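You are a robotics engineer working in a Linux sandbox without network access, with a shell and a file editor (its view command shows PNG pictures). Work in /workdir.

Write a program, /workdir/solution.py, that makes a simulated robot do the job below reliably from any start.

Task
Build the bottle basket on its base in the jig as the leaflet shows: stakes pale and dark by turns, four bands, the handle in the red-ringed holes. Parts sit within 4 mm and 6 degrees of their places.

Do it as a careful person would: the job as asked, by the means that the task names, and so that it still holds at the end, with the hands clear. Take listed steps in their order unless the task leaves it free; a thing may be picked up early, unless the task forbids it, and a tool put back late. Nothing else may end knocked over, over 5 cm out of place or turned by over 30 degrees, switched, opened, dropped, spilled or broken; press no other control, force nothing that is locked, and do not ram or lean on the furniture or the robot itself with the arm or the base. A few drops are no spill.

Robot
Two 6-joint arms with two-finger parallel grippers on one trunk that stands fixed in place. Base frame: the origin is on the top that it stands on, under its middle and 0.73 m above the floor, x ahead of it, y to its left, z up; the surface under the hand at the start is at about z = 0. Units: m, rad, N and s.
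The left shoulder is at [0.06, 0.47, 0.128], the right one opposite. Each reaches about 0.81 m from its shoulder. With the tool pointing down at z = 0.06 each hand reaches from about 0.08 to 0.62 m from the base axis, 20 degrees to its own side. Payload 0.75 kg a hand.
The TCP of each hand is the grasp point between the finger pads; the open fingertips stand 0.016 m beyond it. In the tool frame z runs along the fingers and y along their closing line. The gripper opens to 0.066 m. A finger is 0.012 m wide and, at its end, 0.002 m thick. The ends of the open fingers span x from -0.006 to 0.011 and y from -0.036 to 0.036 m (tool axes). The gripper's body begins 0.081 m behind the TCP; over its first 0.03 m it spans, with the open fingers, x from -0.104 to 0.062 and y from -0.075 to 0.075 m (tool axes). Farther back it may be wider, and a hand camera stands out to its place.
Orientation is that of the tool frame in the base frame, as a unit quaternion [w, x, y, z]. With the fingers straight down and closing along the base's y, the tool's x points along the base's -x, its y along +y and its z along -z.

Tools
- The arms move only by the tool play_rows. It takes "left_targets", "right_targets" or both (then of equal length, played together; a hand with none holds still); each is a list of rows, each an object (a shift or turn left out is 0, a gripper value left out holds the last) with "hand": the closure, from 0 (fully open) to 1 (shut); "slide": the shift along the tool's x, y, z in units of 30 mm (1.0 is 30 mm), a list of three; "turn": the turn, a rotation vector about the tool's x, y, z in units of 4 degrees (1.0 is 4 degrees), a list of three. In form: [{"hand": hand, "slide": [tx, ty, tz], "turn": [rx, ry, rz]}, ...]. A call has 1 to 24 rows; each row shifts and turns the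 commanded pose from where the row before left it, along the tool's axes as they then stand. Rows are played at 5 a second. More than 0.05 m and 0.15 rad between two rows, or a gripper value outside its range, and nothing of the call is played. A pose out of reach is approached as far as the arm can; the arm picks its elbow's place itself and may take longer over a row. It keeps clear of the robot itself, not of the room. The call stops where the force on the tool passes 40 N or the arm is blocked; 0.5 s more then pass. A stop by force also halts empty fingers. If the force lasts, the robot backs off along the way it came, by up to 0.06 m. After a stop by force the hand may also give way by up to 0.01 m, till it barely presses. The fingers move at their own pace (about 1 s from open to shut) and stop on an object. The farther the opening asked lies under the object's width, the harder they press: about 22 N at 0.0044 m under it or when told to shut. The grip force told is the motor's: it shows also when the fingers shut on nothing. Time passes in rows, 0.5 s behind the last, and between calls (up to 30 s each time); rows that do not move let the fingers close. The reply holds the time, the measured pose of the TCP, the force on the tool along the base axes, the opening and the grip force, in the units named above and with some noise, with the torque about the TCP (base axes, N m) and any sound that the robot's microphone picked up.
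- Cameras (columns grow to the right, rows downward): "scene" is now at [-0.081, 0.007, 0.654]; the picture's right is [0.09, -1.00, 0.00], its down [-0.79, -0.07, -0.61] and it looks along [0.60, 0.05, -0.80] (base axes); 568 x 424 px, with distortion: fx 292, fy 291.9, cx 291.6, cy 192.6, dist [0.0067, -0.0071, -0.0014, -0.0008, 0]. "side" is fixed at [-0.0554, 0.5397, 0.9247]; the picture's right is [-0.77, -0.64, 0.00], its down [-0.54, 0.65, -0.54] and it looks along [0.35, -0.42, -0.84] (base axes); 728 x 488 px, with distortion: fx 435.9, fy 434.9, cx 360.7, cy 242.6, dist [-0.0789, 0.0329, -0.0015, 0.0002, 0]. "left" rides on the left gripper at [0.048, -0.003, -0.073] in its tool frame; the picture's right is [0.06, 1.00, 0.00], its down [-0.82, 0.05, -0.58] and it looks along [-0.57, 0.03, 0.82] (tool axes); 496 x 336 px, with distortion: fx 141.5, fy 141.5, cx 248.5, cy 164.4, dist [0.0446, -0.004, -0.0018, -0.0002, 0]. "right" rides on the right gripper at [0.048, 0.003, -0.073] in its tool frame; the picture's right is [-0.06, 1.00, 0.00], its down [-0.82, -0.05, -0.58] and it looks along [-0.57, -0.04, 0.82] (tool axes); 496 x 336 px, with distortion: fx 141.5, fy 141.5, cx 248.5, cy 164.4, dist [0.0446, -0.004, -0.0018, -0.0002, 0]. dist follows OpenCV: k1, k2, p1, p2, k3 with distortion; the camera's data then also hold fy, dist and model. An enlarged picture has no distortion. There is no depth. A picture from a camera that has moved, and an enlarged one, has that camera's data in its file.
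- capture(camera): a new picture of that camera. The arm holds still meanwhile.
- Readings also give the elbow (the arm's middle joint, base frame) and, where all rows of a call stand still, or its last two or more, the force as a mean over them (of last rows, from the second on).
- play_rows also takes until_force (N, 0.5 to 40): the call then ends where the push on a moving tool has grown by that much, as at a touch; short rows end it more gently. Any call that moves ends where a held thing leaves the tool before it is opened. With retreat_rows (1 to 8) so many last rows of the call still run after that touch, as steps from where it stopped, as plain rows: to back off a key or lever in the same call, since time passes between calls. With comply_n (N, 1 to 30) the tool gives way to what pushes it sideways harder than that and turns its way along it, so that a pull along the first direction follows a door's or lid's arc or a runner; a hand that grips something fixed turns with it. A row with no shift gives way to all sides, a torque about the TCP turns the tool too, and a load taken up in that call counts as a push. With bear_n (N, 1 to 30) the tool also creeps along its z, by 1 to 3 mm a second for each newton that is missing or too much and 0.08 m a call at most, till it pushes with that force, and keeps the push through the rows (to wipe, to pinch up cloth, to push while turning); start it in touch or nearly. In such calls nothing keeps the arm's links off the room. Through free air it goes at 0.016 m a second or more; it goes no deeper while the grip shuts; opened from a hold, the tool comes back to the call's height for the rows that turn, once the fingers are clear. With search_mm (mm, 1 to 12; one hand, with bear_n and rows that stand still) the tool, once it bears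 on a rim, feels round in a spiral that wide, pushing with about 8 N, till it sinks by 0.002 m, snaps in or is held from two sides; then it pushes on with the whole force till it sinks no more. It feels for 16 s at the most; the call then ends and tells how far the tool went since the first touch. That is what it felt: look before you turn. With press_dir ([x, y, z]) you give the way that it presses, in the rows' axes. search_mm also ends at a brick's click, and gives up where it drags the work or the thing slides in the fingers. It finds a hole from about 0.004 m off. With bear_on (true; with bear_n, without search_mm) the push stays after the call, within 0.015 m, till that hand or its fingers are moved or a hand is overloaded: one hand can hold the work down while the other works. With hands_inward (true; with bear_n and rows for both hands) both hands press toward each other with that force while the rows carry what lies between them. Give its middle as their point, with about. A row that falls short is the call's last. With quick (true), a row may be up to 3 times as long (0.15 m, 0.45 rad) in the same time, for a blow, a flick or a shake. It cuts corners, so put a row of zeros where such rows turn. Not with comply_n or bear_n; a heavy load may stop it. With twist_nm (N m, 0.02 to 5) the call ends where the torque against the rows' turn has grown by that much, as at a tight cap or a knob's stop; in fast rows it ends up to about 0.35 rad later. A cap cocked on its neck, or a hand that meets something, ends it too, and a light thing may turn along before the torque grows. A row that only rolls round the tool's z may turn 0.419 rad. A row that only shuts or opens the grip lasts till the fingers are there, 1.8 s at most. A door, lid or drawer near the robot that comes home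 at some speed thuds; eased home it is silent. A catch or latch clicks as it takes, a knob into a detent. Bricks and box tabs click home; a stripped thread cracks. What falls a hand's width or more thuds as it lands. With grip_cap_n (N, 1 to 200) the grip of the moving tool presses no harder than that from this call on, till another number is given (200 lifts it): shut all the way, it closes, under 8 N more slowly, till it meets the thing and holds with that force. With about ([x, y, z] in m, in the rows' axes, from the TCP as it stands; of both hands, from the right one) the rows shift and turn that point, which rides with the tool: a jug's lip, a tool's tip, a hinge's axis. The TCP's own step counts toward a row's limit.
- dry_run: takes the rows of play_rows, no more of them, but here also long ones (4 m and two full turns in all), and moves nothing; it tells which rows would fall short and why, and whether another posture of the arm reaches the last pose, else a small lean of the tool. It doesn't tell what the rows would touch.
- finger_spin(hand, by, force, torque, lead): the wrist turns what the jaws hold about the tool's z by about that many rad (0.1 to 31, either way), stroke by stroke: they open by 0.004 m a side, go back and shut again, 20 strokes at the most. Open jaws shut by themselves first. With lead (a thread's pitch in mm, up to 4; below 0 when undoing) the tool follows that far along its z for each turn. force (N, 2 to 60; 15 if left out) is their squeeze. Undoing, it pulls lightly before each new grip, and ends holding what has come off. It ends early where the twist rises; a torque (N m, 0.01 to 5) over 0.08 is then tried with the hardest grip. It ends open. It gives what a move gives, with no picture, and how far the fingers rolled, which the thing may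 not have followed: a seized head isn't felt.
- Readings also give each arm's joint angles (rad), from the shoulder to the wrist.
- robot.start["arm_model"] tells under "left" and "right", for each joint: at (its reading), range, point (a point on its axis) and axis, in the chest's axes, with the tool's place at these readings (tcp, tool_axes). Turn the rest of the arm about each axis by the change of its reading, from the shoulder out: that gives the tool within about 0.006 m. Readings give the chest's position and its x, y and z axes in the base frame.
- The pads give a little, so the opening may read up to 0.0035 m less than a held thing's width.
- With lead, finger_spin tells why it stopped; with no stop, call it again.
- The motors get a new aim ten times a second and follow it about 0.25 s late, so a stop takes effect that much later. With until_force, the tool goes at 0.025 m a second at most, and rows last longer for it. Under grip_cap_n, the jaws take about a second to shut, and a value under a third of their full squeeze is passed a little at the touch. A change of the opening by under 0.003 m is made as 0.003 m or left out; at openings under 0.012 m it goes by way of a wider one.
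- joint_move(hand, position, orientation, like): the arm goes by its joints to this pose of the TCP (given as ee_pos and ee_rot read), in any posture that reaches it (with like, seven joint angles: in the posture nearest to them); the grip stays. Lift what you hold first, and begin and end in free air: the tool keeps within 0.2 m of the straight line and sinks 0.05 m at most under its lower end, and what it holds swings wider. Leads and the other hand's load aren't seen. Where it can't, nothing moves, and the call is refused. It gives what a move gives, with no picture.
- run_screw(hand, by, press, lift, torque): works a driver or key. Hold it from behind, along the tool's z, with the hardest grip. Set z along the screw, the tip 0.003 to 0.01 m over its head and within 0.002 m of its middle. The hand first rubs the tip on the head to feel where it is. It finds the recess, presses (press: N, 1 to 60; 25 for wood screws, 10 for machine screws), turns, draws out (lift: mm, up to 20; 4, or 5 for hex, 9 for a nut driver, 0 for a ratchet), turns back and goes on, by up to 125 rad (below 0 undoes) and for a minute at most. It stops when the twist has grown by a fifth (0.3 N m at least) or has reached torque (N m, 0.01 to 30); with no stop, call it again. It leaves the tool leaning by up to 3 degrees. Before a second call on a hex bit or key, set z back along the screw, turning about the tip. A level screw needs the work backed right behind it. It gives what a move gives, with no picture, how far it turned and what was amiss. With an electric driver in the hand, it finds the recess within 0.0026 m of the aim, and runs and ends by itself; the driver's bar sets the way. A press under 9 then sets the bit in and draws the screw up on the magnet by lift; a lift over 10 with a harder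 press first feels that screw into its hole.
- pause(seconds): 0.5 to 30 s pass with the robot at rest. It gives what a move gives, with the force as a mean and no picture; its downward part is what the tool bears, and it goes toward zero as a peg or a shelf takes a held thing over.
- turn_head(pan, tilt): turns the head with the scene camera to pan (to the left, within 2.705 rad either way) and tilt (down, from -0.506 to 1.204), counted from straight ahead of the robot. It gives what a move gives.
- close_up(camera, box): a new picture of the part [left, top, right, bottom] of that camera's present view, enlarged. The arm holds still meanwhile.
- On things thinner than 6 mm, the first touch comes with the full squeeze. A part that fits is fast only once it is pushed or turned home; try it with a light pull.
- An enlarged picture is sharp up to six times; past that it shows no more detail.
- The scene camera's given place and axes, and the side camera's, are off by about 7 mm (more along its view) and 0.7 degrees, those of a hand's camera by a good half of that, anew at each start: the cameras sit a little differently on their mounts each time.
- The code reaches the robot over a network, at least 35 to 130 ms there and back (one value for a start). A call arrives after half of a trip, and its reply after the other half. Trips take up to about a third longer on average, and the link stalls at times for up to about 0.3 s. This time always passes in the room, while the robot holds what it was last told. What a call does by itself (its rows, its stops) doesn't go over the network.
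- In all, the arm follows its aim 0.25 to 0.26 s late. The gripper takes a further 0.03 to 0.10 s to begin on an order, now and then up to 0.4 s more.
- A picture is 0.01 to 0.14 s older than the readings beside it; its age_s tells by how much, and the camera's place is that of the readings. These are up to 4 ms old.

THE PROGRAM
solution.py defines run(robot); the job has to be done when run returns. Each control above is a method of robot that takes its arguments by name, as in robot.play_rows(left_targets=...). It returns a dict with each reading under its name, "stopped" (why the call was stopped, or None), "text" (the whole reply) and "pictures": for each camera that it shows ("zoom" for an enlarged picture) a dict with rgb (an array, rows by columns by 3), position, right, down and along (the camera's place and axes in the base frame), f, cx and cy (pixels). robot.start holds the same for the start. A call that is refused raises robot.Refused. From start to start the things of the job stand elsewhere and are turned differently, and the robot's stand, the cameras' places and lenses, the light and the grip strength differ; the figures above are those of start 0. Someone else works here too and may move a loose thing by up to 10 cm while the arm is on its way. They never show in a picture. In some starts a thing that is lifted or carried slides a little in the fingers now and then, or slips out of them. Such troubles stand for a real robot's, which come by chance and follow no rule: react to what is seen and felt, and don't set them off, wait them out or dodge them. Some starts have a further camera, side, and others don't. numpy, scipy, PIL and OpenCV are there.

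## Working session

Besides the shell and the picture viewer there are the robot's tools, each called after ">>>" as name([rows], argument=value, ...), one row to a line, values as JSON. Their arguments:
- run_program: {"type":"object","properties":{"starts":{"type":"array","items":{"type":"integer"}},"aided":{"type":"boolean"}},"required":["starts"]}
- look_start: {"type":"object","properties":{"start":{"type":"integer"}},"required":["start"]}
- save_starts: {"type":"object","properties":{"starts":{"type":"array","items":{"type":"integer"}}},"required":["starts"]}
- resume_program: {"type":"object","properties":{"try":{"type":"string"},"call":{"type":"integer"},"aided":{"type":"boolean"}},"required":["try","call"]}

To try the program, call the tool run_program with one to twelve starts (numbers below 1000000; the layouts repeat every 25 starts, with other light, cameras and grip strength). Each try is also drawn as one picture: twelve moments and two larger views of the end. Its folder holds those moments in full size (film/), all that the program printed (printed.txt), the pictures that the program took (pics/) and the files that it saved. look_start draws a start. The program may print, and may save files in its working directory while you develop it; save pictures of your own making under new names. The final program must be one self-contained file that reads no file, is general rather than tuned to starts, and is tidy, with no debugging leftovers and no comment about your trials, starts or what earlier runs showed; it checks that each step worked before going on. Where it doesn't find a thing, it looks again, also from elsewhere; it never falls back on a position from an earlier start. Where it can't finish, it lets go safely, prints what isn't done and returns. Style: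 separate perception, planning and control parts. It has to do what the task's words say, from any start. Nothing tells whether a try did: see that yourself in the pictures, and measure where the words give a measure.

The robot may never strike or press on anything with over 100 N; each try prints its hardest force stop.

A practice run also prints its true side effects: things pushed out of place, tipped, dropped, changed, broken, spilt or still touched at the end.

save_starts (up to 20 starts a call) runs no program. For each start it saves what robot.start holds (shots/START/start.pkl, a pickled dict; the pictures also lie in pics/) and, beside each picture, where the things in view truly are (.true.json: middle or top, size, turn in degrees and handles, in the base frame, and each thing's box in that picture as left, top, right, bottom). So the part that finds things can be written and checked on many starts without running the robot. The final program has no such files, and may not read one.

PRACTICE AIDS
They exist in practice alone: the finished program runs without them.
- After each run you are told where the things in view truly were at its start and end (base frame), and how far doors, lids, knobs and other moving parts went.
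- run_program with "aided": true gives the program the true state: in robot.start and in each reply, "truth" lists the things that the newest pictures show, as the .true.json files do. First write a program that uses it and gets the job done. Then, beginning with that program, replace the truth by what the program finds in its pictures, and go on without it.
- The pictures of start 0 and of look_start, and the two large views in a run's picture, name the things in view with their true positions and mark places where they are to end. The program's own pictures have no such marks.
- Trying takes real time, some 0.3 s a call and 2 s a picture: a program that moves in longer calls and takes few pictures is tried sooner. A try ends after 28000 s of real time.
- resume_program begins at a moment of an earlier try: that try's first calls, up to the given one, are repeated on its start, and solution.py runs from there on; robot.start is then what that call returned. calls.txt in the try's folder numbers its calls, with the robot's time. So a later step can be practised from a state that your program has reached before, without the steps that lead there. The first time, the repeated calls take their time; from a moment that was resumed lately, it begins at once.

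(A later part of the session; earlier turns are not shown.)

>>> run_program(starts=[2,7,8,9,10,11,12,13,14,15], aided=true)

```text
start 2: the program ran to its end; ended at 934 s after 941 calls; force stops 0; side effects: none; picture: runs/021_start2/film.png
truly, at the start (base frame, m): pale stake middle [0.4, 0.211, 0.069], turned -90.0 degrees; pale stake middle [0.44, 0.211, 0.069], turned -90.0 degrees; pale stake middle [0.4, 0.177, 0.069], turned -90.0 degrees; pale stake middle [0.44, 0.177, 0.069], turned -90.0 degrees; pale stake middle [0.4, 0.143, 0.069], turned -90.0 degrees; pale stake middle [0.441, 0.142, 0.069], turned -90.0 degrees; pale stake middle [0.399, 0.108, 0.069], turned -90.0 degrees; pale stake middle [0.44, 0.109, 0.069], turned -90.0 degrees; dark stake middle [0.4, -0.191, 0.069], turned -90.0 degrees; dark stake middle [0.44, -0.191, 0.069], turned -90.0 degrees; dark stake middle [0.4, -0.225, 0.069], turned -90.0 degrees; dark stake middle [0.44, -0.225, 0.069], turned -90.0 degrees; dark stake middle [0.4, -0.259, 0.069], turned -90.0 degrees; dark stake middle [0.44, -0.259, 0.069], turned -90.0 degrees; black woven band middle [0.221, -0.248, 0.012], turned 139.0 degrees; striped woven band middle [0.255, 0.362, 0.012], turned -46.0 degrees
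truly, at the end (base frame, m): pale stake middle [0.376, -0.093, 0.073], turned -75.0 degrees; pale stake middle [0.333, -0.092, 0.073], turned -79.0 degrees; pale stake middle [0.408, -0.06, 0.073], turned -130.0 degrees; pale stake middle [0.302, -0.061, 0.073], turned -130.0 degrees; pale stake middle [0.409, -0.019, 0.073], turned -102.0 degrees; pale stake middle [0.303, -0.019, 0.073], turned -77.0 degrees; pale stake middle [0.378, 0.013, 0.073], turned -101.0 degrees; pale stake middle [0.333, 0.014, 0.073], turned -110.0 degrees; dark stake middle [0.395, -0.081, 0.073], turned -91.0 degrees; dark stake middle [0.314, -0.079, 0.073], turned -80.0 degrees; dark stake middle [0.413, -0.041, 0.073], turned -97.0 degrees; dark stake middle [0.297, -0.04, 0.073], turned -63.0 degrees; dark stake middle [0.396, 0.0, 0.073], turned -51.0 degrees; dark stake middle [0.315, -0.001, 0.073], turned -73.0 degrees; black woven band middle [0.356, -0.038, 0.038], turned 57.0 degrees; striped woven band middle [0.356, -0.038, 0.086], turned 48.0 degrees
The basket is built.

MISS=11 nudge=3 AGAIN=9 calls 941

start 7: the program ran to its end; ended at 1019 s after 972 calls; force stops 0; side effects: sb bow is still touched; picture: runs/021_start7/film.png
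truly, at the start (base frame, m): pale stake middle [0.4, 0.311, 0.069], turned -90.0 degrees; pale stake middle [0.44, 0.311, 0.069], turned -90.0 degrees; pale stake middle [0.4, 0.277, 0.069], turned -90.0 degrees; pale stake middle [0.44, 0.277, 0.069], turned -90.0 degrees; pale stake middle [0.4, 0.243, 0.069], turned -90.0 degrees; pale stake middle [0.441, 0.242, 0.069], turned -90.0 degrees; pale stake middle [0.399, 0.208, 0.069], turned -90.0 degrees; pale stake middle [0.44, 0.209, 0.069], turned -90.0 degrees; dark stake middle [0.4, -0.091, 0.069], turned -90.0 degrees; dark stake middle [0.44, -0.091, 0.069], turned -90.0 degrees; dark stake middle [0.4, -0.125, 0.069], turned -90.0 degrees; dark stake middle [0.44, -0.125, 0.069], turned -90.0 degrees; dark stake middle [0.4, -0.159, 0.069], turned -90.0 degrees; dark stake middle [0.44, -0.159, 0.069], turned -90.0 degrees; black woven band middle [0.176, -0.105, 0.012], turned -112.0 degrees; striped woven band middle [0.327, 0.553, 0.012], turned 58.0 degrees
truly, at the end (base frame, m): pale stake middle [0.377, 0.007, 0.073], turned -102.0 degrees; pale stake middle [0.409, 0.083, 0.073], turned -130.0 degrees; pale stake middle [0.409, 0.039, 0.073], turned -134.0 degrees; pale stake middle [0.38, 0.114, 0.073], turned -127.0 degrees; pale stake middle [0.333, 0.007, 0.073], turned -80.0 degrees; pale stake middle [0.302, 0.083, 0.073], turned -66.0 degrees; pale stake middle [0.302, 0.039, 0.073], turned -121.0 degrees; pale stake middle [0.333, 0.114, 0.073], turned -114.0 degrees; dark stake middle [0.396, 0.02, 0.073], turned -83.0 degrees; dark stake middle [0.314, 0.02, 0.073], turned -74.0 degrees; dark stake middle [0.414, 0.061, 0.073], turned -94.0 degrees; dark stake middle [0.297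, 0.061, 0.073], turned -68.0 degrees; dark stake middle [0.396, 0.102, 0.073], turned -43.0 degrees; dark stake middle [0.314, 0.102, 0.073], turned -68.0 degrees; black woven band middle [0.355, 0.061, 0.038], turned -176.0 degrees; striped woven band middle [0.356, 0.06, 0.086], turned 41.0 degrees
Stopped because the handle is not seen clearly in the fingers. Not done: handle, checking the handle.

MISS=9 AGAIN=16 nudge=8 TROUBLE=1 calls 972

start 8: the program ran to its end; ended at 824 s after 837 calls; force stops 0; side effects: none; picture: runs/021_start8/film.png
truly, at the start (base frame, m): pale stake middle [0.4, 0.311, 0.069], turned -90.0 degrees; pale stake middle [0.44, 0.311, 0.069], turned -90.0 degrees; pale stake middle [0.4, 0.277, 0.069], turned -90.0 degrees; pale stake middle [0.44, 0.277, 0.069], turned -90.0 degrees; pale stake middle [0.4, 0.243, 0.069], turned -90.0 degrees; pale stake middle [0.441, 0.242, 0.069], turned -90.0 degrees; pale stake middle [0.399, 0.208, 0.069], turned -90.0 degrees; pale stake middle [0.44, 0.209, 0.069], turned -90.0 degrees; dark stake middle [0.4, -0.091, 0.069], turned -90.0 degrees; dark stake middle [0.44, -0.091, 0.069], turned -90.0 degrees; dark stake middle [0.4, -0.125, 0.069], turned -90.0 degrees; dark stake middle [0.44, -0.125, 0.069], turned -90.0 degrees; dark stake middle [0.4, -0.159, 0.069], turned -90.0 degrees; dark stake middle [0.44, -0.159, 0.069], turned -90.0 degrees; black woven band middle [0.234, -0.11, 0.012], turned -15.0 degrees; striped woven band middle [0.343, 0.432, 0.012], turned 43.0 degrees
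truly, at the end (base frame, m): pale stake middle [0.378, 0.008, 0.073], turned -129.0 degrees; pale stake middle [0.408, 0.084, 0.073], turned -131.0 degrees; pale stake middle [0.409, 0.04, 0.073], turned -101.0 degrees; pale stake middle [0.302, 0.038, 0.073], turned -151.0 degrees; pale stake middle [0.333, 0.007, 0.073], turned -108.0 degrees; pale stake middle [0.301, 0.082, 0.073], turned -94.0 degrees; pale stake middle [0.378, 0.112, 0.073], turned -97.0 degrees; pale stake middle [0.5, 0.18, 0.004], turned 21.0 degrees; dark stake middle [0.396, 0.021, 0.073], turned -81.0 degrees; dark stake middle [0.315, 0.02, 0.073], turned -70.0 degrees; dark stake middle [0.413, 0.062, 0.073], turned -77.0 degrees; dark stake middle [0.297, 0.06, 0.073], turned -67.0 degrees; dark stake middle [0.396, 0.103, 0.073], turned -43.0 degrees; dark stake middle [0.313, 0.102, 0.073], turned -64.0 degrees; black woven band middle [0.234, -0.11, 0.012], turned -15.0 degrees; striped woven band middle [0.343, 0.432, 0.012], turned 43.0 degrees
Stopped because no pale stake is left in the rack. Not done: pale stakes, black band, striped band, striped band, red band, handle, checking the handle.

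MISS=28 TROUBLE=3 calls 837

start 9: the program ran to its end; ended at 872 s after 785 calls; force stops 0; side effects: none; picture: runs/021_start9/film.png
truly, at the start (base frame, m): pale stake middle [0.4, 0.311, 0.069], turned -90.0 degrees; pale stake middle [0.44, 0.311, 0.069], turned -90.0 degrees; pale stake middle [0.4, 0.277, 0.069], turned -90.0 degrees; pale stake middle [0.44, 0.277, 0.069], turned -90.0 degrees; pale stake middle [0.4, 0.243, 0.069], turned -90.0 degrees; pale stake middle [0.441, 0.242, 0.069], turned -90.0 degrees; pale stake middle [0.399, 0.208, 0.069], turned -90.0 degrees; pale stake middle [0.44, 0.209, 0.069], turned -90.0 degrees; dark stake middle [0.4, -0.091, 0.069], turned -90.0 degrees; dark stake middle [0.44, -0.091, 0.069], turned -90.0 degrees; dark stake middle [0.4, -0.125, 0.069], turned -90.0 degrees; dark stake middle [0.44, -0.125, 0.069], turned -90.0 degrees; dark stake middle [0.4, -0.159, 0.069], turned -90.0 degrees; dark stake middle [0.44, -0.159, 0.069], turned -90.0 degrees; black woven band middle [0.195, -0.128, 0.012], turned -166.0 degrees; striped woven band middle [0.29, 0.492, 0.012], turned -81.0 degrees
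truly, at the end (base frame, m): pale stake middle [0.377, 0.006, 0.073], turned -119.0 degrees; pale stake middle [0.409, 0.082, 0.073], turned -128.0 degrees; pale stake middle [0.406, 0.038, 0.073], turned -99.0 degrees; pale stake middle [0.302, 0.04, 0.073], turned -147.0 degrees; pale stake middle [0.333, 0.006, 0.073], turned -76.0 degrees; pale stake middle [0.301, 0.082, 0.073], turned -74.0 degrees; pale stake middle [0.377, 0.111, 0.073], turned -97.0 degrees; pale stake middle [0.334, 0.112, 0.073], turned -112.0 degrees; dark stake middle [0.396, 0.019, 0.073], turned -80.0 degrees; dark stake middle [0.314, 0.019, 0.073], turned -72.0 degrees; dark stake middle [0.413, 0.06, 0.073], turned -102.0 degrees; dark stake middle [0.297, 0.06, 0.073], turned -69.0 degrees; dark stake middle [0.396, 0.101, 0.073], turned -41.0 degrees; dark stake middle [0.314, 0.101, 0.073], turned -66.0 degrees; black woven band middle [0.355, 0.06, 0.038], turned 133.0 degrees; striped woven band middle [0.356, 0.061, 0.086], turned -23.0 degrees
The basket is built.

nudge=4 AGAIN=6 crown=7 calls 785

start 10: the program ran to its end; ended at 1198 s after 1192 calls; force stops 0; side effects: sb bow is still touched; picture: runs/021_start10/film.png
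truly, at the start (base frame, m): pale stake middle [0.4, 0.311, 0.069], turned -90.0 degrees; pale stake middle [0.44, 0.311, 0.069], turned -90.0 degrees; pale stake middle [0.4, 0.277, 0.069], turned -90.0 degrees; pale stake middle [0.44, 0.277, 0.069], turned -90.0 degrees; pale stake middle [0.4, 0.243, 0.069], turned -90.0 degrees; pale stake middle [0.441, 0.242, 0.069], turned -90.0 degrees; pale stake middle [0.399, 0.208, 0.069], turned -90.0 degrees; pale stake middle [0.44, 0.209, 0.069], turned -90.0 degrees; dark stake middle [0.4, -0.091, 0.069], turned -90.0 degrees; dark stake middle [0.44, -0.091, 0.069], turned -90.0 degrees; dark stake middle [0.4, -0.125, 0.069], turned -90.0 degrees; dark stake middle [0.44, -0.125, 0.069], turned -90.0 degrees; dark stake middle [0.4, -0.159, 0.069], turned -90.0 degrees; dark stake middle [0.44, -0.159, 0.069], turned -90.0 degrees; black woven band middle [0.211, -0.111, 0.012], turned -167.0 degrees; striped woven band middle [0.246, 0.444, 0.012], turned -147.0 degrees
truly, at the end (base frame, m): pale stake middle [0.378, 0.008, 0.073], turned -143.0 degrees; pale stake middle [0.409, 0.08, 0.073], turned -132.0 degrees; pale stake middle [0.406, 0.038, 0.073], turned -98.0 degrees; pale stake middle [0.303, 0.041, 0.073], turned -143.0 degrees; pale stake middle [0.331, 0.01, 0.073], turned -98.0 degrees; pale stake middle [0.302, 0.082, 0.073], turned -74.0 degrees; pale stake middle [0.379, 0.11, 0.073], turned -117.0 degrees; pale stake middle [0.332, 0.11, 0.073], turned -83.0 degrees; dark stake middle [0.396, 0.021, 0.073], turned -91.0 degrees; dark stake middle [0.314, 0.022, 0.073], turned -91.0 degrees; dark stake middle [0.413, 0.058, 0.073], turned -108.0 degrees; dark stake middle [0.298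, 0.06, 0.073], turned -69.0 degrees; dark stake middle [0.395, 0.097, 0.073], turned -61.0 degrees; dark stake middle [0.315, 0.098, 0.073], turned -69.0 degrees; black woven band middle [0.355, 0.055, 0.038], turned 123.0 degrees; striped woven band middle [0.355, 0.064, 0.086], turned -86.0 degrees
Stopped because the handle is not seen clearly in the fingers. Not done: handle, checking the handle.

MISS=20 AGAIN=15 nudge=13 calls 1192

start 11: the program ran to its end; ended at 847 s after 764 calls; force stops 0; side effects: none; picture: runs/021_start11/film.png
truly, at the start (base frame, m): pale stake middle [0.4, 0.311, 0.069], turned -90.0 degrees; pale stake middle [0.44, 0.311, 0.069], turned -90.0 degrees; pale stake middle [0.4, 0.277, 0.069], turned -90.0 degrees; pale stake middle [0.44, 0.277, 0.069], turned -90.0 degrees; pale stake middle [0.4, 0.243, 0.069], turned -90.0 degrees; pale stake middle [0.441, 0.242, 0.069], turned -90.0 degrees; pale stake middle [0.399, 0.208, 0.069], turned -90.0 degrees; pale stake middle [0.44, 0.209, 0.069], turned -90.0 degrees; dark stake middle [0.4, -0.091, 0.069], turned -90.0 degrees; dark stake middle [0.44, -0.091, 0.069], turned -90.0 degrees; dark stake middle [0.4, -0.125, 0.069], turned -90.0 degrees; dark stake middle [0.44, -0.125, 0.069], turned -90.0 degrees; dark stake middle [0.4, -0.159, 0.069], turned -90.0 degrees; dark stake middle [0.44, -0.159, 0.069], turned -90.0 degrees; black woven band middle [0.157, -0.08, 0.012], turned 19.0 degrees; striped woven band middle [0.341, 0.499, 0.012], turned -11.0 degrees
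truly, at the end (base frame, m): pale stake middle [0.377, 0.007, 0.073], turned -118.0 degrees; pale stake middle [0.409, 0.082, 0.073], turned -129.0 degrees; pale stake middle [0.408, 0.038, 0.073], turned -100.0 degrees; pale stake middle [0.303, 0.04, 0.073], turned -148.0 degrees; pale stake middle [0.333, 0.007, 0.073], turned -109.0 degrees; pale stake middle [0.302, 0.083, 0.073], turned -93.0 degrees; pale stake middle [0.377, 0.114, 0.073], turned -96.0 degrees; pale stake middle [0.333, 0.114, 0.073], turned -99.0 degrees; dark stake middle [0.396, 0.019, 0.073], turned -82.0 degrees; dark stake middle [0.314, 0.019, 0.073], turned -73.0 degrees; dark stake middle [0.413, 0.06, 0.073], turned -106.0 degrees; dark stake middle [0.299, 0.06, 0.073], turned -67.0 degrees; dark stake middle [0.396, 0.101, 0.073], turned -43.0 degrees; dark stake middle [0.314, 0.101, 0.073], turned -67.0 degrees; black woven band middle [0.357, 0.061, 0.038], turned -49.0 degrees; striped woven band middle [0.356, 0.062, 0.086], turned -10.0 degrees
The basket is built.

MISS=3 AGAIN=5 nudge=5 calls 764

start 12: the program ran to its end; ended at 976 s after 901 calls; force stops 0; side effects: none; picture: runs/021_start12/film.png
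truly, at the start (base frame, m): pale stake middle [0.4, 0.311, 0.069], turned -90.0 degrees; pale stake middle [0.44, 0.311, 0.069], turned -90.0 degrees; pale stake middle [0.4, 0.277, 0.069], turned -90.0 degrees; pale stake middle [0.44, 0.277, 0.069], turned -90.0 degrees; pale stake middle [0.4, 0.243, 0.069], turned -90.0 degrees; pale stake middle [0.441, 0.242, 0.069], turned -90.0 degrees; pale stake middle [0.399, 0.208, 0.069], turned -90.0 degrees; pale stake middle [0.44, 0.209, 0.069], turned -90.0 degrees; dark stake middle [0.4, -0.091, 0.069], turned -90.0 degrees; dark stake middle [0.44, -0.091, 0.069], turned -90.0 degrees; dark stake middle [0.4, -0.125, 0.069], turned -90.0 degrees; dark stake middle [0.44, -0.125, 0.069], turned -90.0 degrees; dark stake middle [0.4, -0.159, 0.069], turned -90.0 degrees; dark stake middle [0.44, -0.159, 0.069], turned -90.0 degrees; black woven band middle [0.148, -0.061, 0.012], turned -113.0 degrees; striped woven band middle [0.354, 0.453, 0.012], turned 150.0 degrees
truly, at the end (base frame, m): pale stake middle [0.378, 0.006, 0.073], turned -80.0 degrees; pale stake middle [0.409, 0.082, 0.073], turned -131.0 degrees; pale stake middle [0.409, 0.037, 0.073], turned -90.0 degrees; pale stake middle [0.302, 0.037, 0.073], turned -155.0 degrees; pale stake middle [0.333, 0.006, 0.073], turned -110.0 degrees; pale stake middle [0.302, 0.082, 0.073], turned -90.0 degrees; pale stake middle [0.377, 0.112, 0.073], turned -91.0 degrees; pale stake middle [0.333, 0.114, 0.073], turned -111.0 degrees; dark stake middle [0.396, 0.019, 0.073], turned -81.0 degrees; dark stake middle [0.314, 0.019, 0.073], turned -70.0 degrees; dark stake middle [0.413, 0.06, 0.073], turned -105.0 degrees; dark stake middle [0.297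, 0.06, 0.073], turned -67.0 degrees; dark stake middle [0.396, 0.101, 0.073], turned -42.0 degrees; dark stake middle [0.314, 0.101, 0.073], turned -65.0 degrees; black woven band middle [0.355, 0.06, 0.038], turned 176.0 degrees; striped woven band middle [0.356, 0.059, 0.086], turned 160.0 degrees
The basket is built.

MISS=9 AGAIN=11 nudge=8 crown=2 calls 901

start 13: the program ran to its end; ended at 901 s after 854 calls; force stops 0; side effects: none; picture: runs/021_start13/film.png
truly, at the start (base frame, m): pale stake middle [0.4, 0.311, 0.069], turned -90.0 degrees; pale stake middle [0.44, 0.311, 0.069], turned -90.0 degrees; pale stake middle [0.4, 0.277, 0.069], turned -90.0 degrees; pale stake middle [0.44, 0.277, 0.069], turned -90.0 degrees; pale stake middle [0.4, 0.243, 0.069], turned -90.0 degrees; pale stake middle [0.441, 0.242, 0.069], turned -90.0 degrees; pale stake middle [0.399, 0.208, 0.069], turned -90.0 degrees; pale stake middle [0.44, 0.209, 0.069], turned -90.0 degrees; dark stake middle [0.4, -0.091, 0.069], turned -90.0 degrees; dark stake middle [0.44, -0.091, 0.069], turned -90.0 degrees; dark stake middle [0.4, -0.125, 0.069], turned -90.0 degrees; dark stake middle [0.44, -0.125, 0.069], turned -90.0 degrees; dark stake middle [0.4, -0.159, 0.069], turned -90.0 degrees; dark stake middle [0.44, -0.159, 0.069], turned -90.0 degrees; black woven band middle [0.16, -0.016, 0.012], turned -105.0 degrees; striped woven band middle [0.355, 0.505, 0.012], turned -113.0 degrees
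truly, at the end (base frame, m): pale stake middle [0.378, 0.007, 0.073], turned -120.0 degrees; pale stake middle [0.409, 0.083, 0.073], turned -130.0 degrees; pale stake middle [0.409, 0.038, 0.073], turned -66.0 degrees; pale stake middle [0.376, 0.112, 0.073], turned -122.0 degrees; pale stake middle [0.333, 0.006, 0.073], turned -108.0 degrees; pale stake middle [0.301, 0.082, 0.073], turned -93.0 degrees; pale stake middle [0.302, 0.04, 0.073], turned -122.0 degrees; pale stake middle [0.334, 0.112, 0.073], turned -110.0 degrees; dark stake middle [0.396, 0.019, 0.073], turned -80.0 degrees; dark stake middle [0.314, 0.019, 0.073], turned -74.0 degrees; dark stake middle [0.413, 0.06, 0.073], turned -107.0 degrees; dark stake middle [0.297, 0.06, 0.073], turned -69.0 degrees; dark stake middle [0.396, 0.101, 0.073], turned -44.0 degrees; dark stake middle [0.314, 0.101, 0.073], turned -70.0 degrees; black woven band middle [0.354, 0.059, 0.038], turned -155.0 degrees; striped woven band middle [0.356, 0.059, 0.086], turned -122.0 degrees
The basket is built.

AGAIN=6 MISS=9 nudge=3 calls 854

start 14: the program ran to its end; ended at 806 s after 780 calls; force stops 0; side effects: none; picture: runs/021_start14/film.png
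truly, at the start (base frame, m): pale stake middle [0.4, 0.311, 0.069], turned -90.0 degrees; pale stake middle [0.44, 0.311, 0.069], turned -90.0 degrees; pale stake middle [0.4, 0.277, 0.069], turned -90.0 degrees; pale stake middle [0.44, 0.277, 0.069], turned -90.0 degrees; pale stake middle [0.4, 0.243, 0.069], turned -90.0 degrees; pale stake middle [0.441, 0.242, 0.069], turned -90.0 degrees; pale stake middle [0.399, 0.208, 0.069], turned -90.0 degrees; pale stake middle [0.44, 0.209, 0.069], turned -90.0 degrees; dark stake middle [0.4, -0.091, 0.069], turned -90.0 degrees; dark stake middle [0.44, -0.091, 0.069], turned -90.0 degrees; dark stake middle [0.4, -0.125, 0.069], turned -90.0 degrees; dark stake middle [0.44, -0.125, 0.069], turned -90.0 degrees; dark stake middle [0.4, -0.159, 0.069], turned -90.0 degrees; dark stake middle [0.44, -0.159, 0.069], turned -90.0 degrees; black woven band middle [0.172, -0.059, 0.012], turned -87.0 degrees; striped woven band middle [0.347, 0.506, 0.012], turned 52.0 degrees
truly, at the end (base frame, m): pale stake middle [0.377, 0.006, 0.073], turned -92.0 degrees; pale stake middle [0.409, 0.082, 0.073], turned -132.0 degrees; pale stake middle [0.409, 0.038, 0.073], turned -153.0 degrees; pale stake middle [0.303, 0.041, 0.073], turned -146.0 degrees; pale stake middle [0.333, 0.006, 0.073], turned -84.0 degrees; pale stake middle [0.301, 0.082, 0.073], turned -73.0 degrees; pale stake middle [0.375, 0.113, 0.073], turned -97.0 degrees; pale stake middle [0.333, 0.114, 0.073], turned -102.0 degrees; dark stake middle [0.396, 0.019, 0.073], turned -83.0 degrees; dark stake middle [0.316, 0.02, 0.073], turned -67.0 degrees; dark stake middle [0.413, 0.057, 0.073], turned -105.0 degrees; dark stake middle [0.297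, 0.06, 0.073], turned -68.0 degrees; dark stake middle [0.396, 0.101, 0.073], turned -44.0 degrees; dark stake middle [0.314, 0.101, 0.073], turned -67.0 degrees; black woven band middle [0.355, 0.06, 0.038], turned -157.0 degrees; striped woven band middle [0.356, 0.06, 0.086], turned 39.0 degrees
The basket is built.

MISS=4 AGAIN=6 nudge=2 TROUBLE=2 STOPPED=1 calls 780

start 15: the program ran to its end; ended at 906 s after 865 calls; force stops 0; side effects: none; picture: runs/021_start15/film.png
truly, at the start (base frame, m): pale stake middle [0.4, 0.311, 0.069], turned -90.0 degrees; pale stake middle [0.44, 0.311, 0.069], turned -90.0 degrees; pale stake middle [0.4, 0.277, 0.069], turned -90.0 degrees; pale stake middle [0.44, 0.277, 0.069], turned -90.0 degrees; pale stake middle [0.4, 0.243, 0.069], turned -90.0 degrees; pale stake middle [0.441, 0.242, 0.069], turned -90.0 degrees; pale stake middle [0.399, 0.208, 0.069], turned -90.0 degrees; pale stake middle [0.44, 0.209, 0.069], turned -90.0 degrees; dark stake middle [0.4, -0.091, 0.069], turned -90.0 degrees; dark stake middle [0.44, -0.091, 0.069], turned -90.0 degrees; dark stake middle [0.4, -0.125, 0.069], turned -90.0 degrees; dark stake middle [0.44, -0.125, 0.069], turned -90.0 degrees; dark stake middle [0.4, -0.159, 0.069], turned -90.0 degrees; dark stake middle [0.44, -0.159, 0.069], turned -90.0 degrees; black woven band middle [0.158, -0.097, 0.012], turned -60.0 degrees; striped woven band middle [0.288, 0.449, 0.012], turned -13.0 degrees
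truly, at the end (base frame, m): pale stake middle [0.377, 0.007, 0.073], turned -129.0 degrees; pale stake middle [0.409, 0.083, 0.073], turned -129.0 degrees; pale stake middle [0.409, 0.038, 0.073], turned -101.0 degrees; pale stake middle [0.302, 0.04, 0.073], turned -149.0 degrees; pale stake middle [0.333, 0.007, 0.073], turned -71.0 degrees; pale stake middle [0.302, 0.082, 0.073], turned -69.0 degrees; pale stake middle [0.374, 0.112, 0.073], turned -97.0 degrees; pale stake middle [0.334, 0.112, 0.073], turned -99.0 degrees; dark stake middle [0.396, 0.019, 0.073], turned -81.0 degrees; dark stake middle [0.314, 0.02, 0.073], turned -72.0 degrees; dark stake middle [0.413, 0.06, 0.073], turned -100.0 degrees; dark stake middle [0.299, 0.061, 0.073], turned -70.0 degrees; dark stake middle [0.396, 0.099, 0.073], turned -45.0 degrees; dark stake middle [0.314, 0.101, 0.073], turned -68.0 degrees; black woven band middle [0.354, 0.059, 0.038], turned -127.0 degrees; striped woven band middle [0.357, 0.058, 0.086], turned 62.0 degrees
The basket is built.

MISS=12 AGAIN=7 nudge=2 calls 865
```

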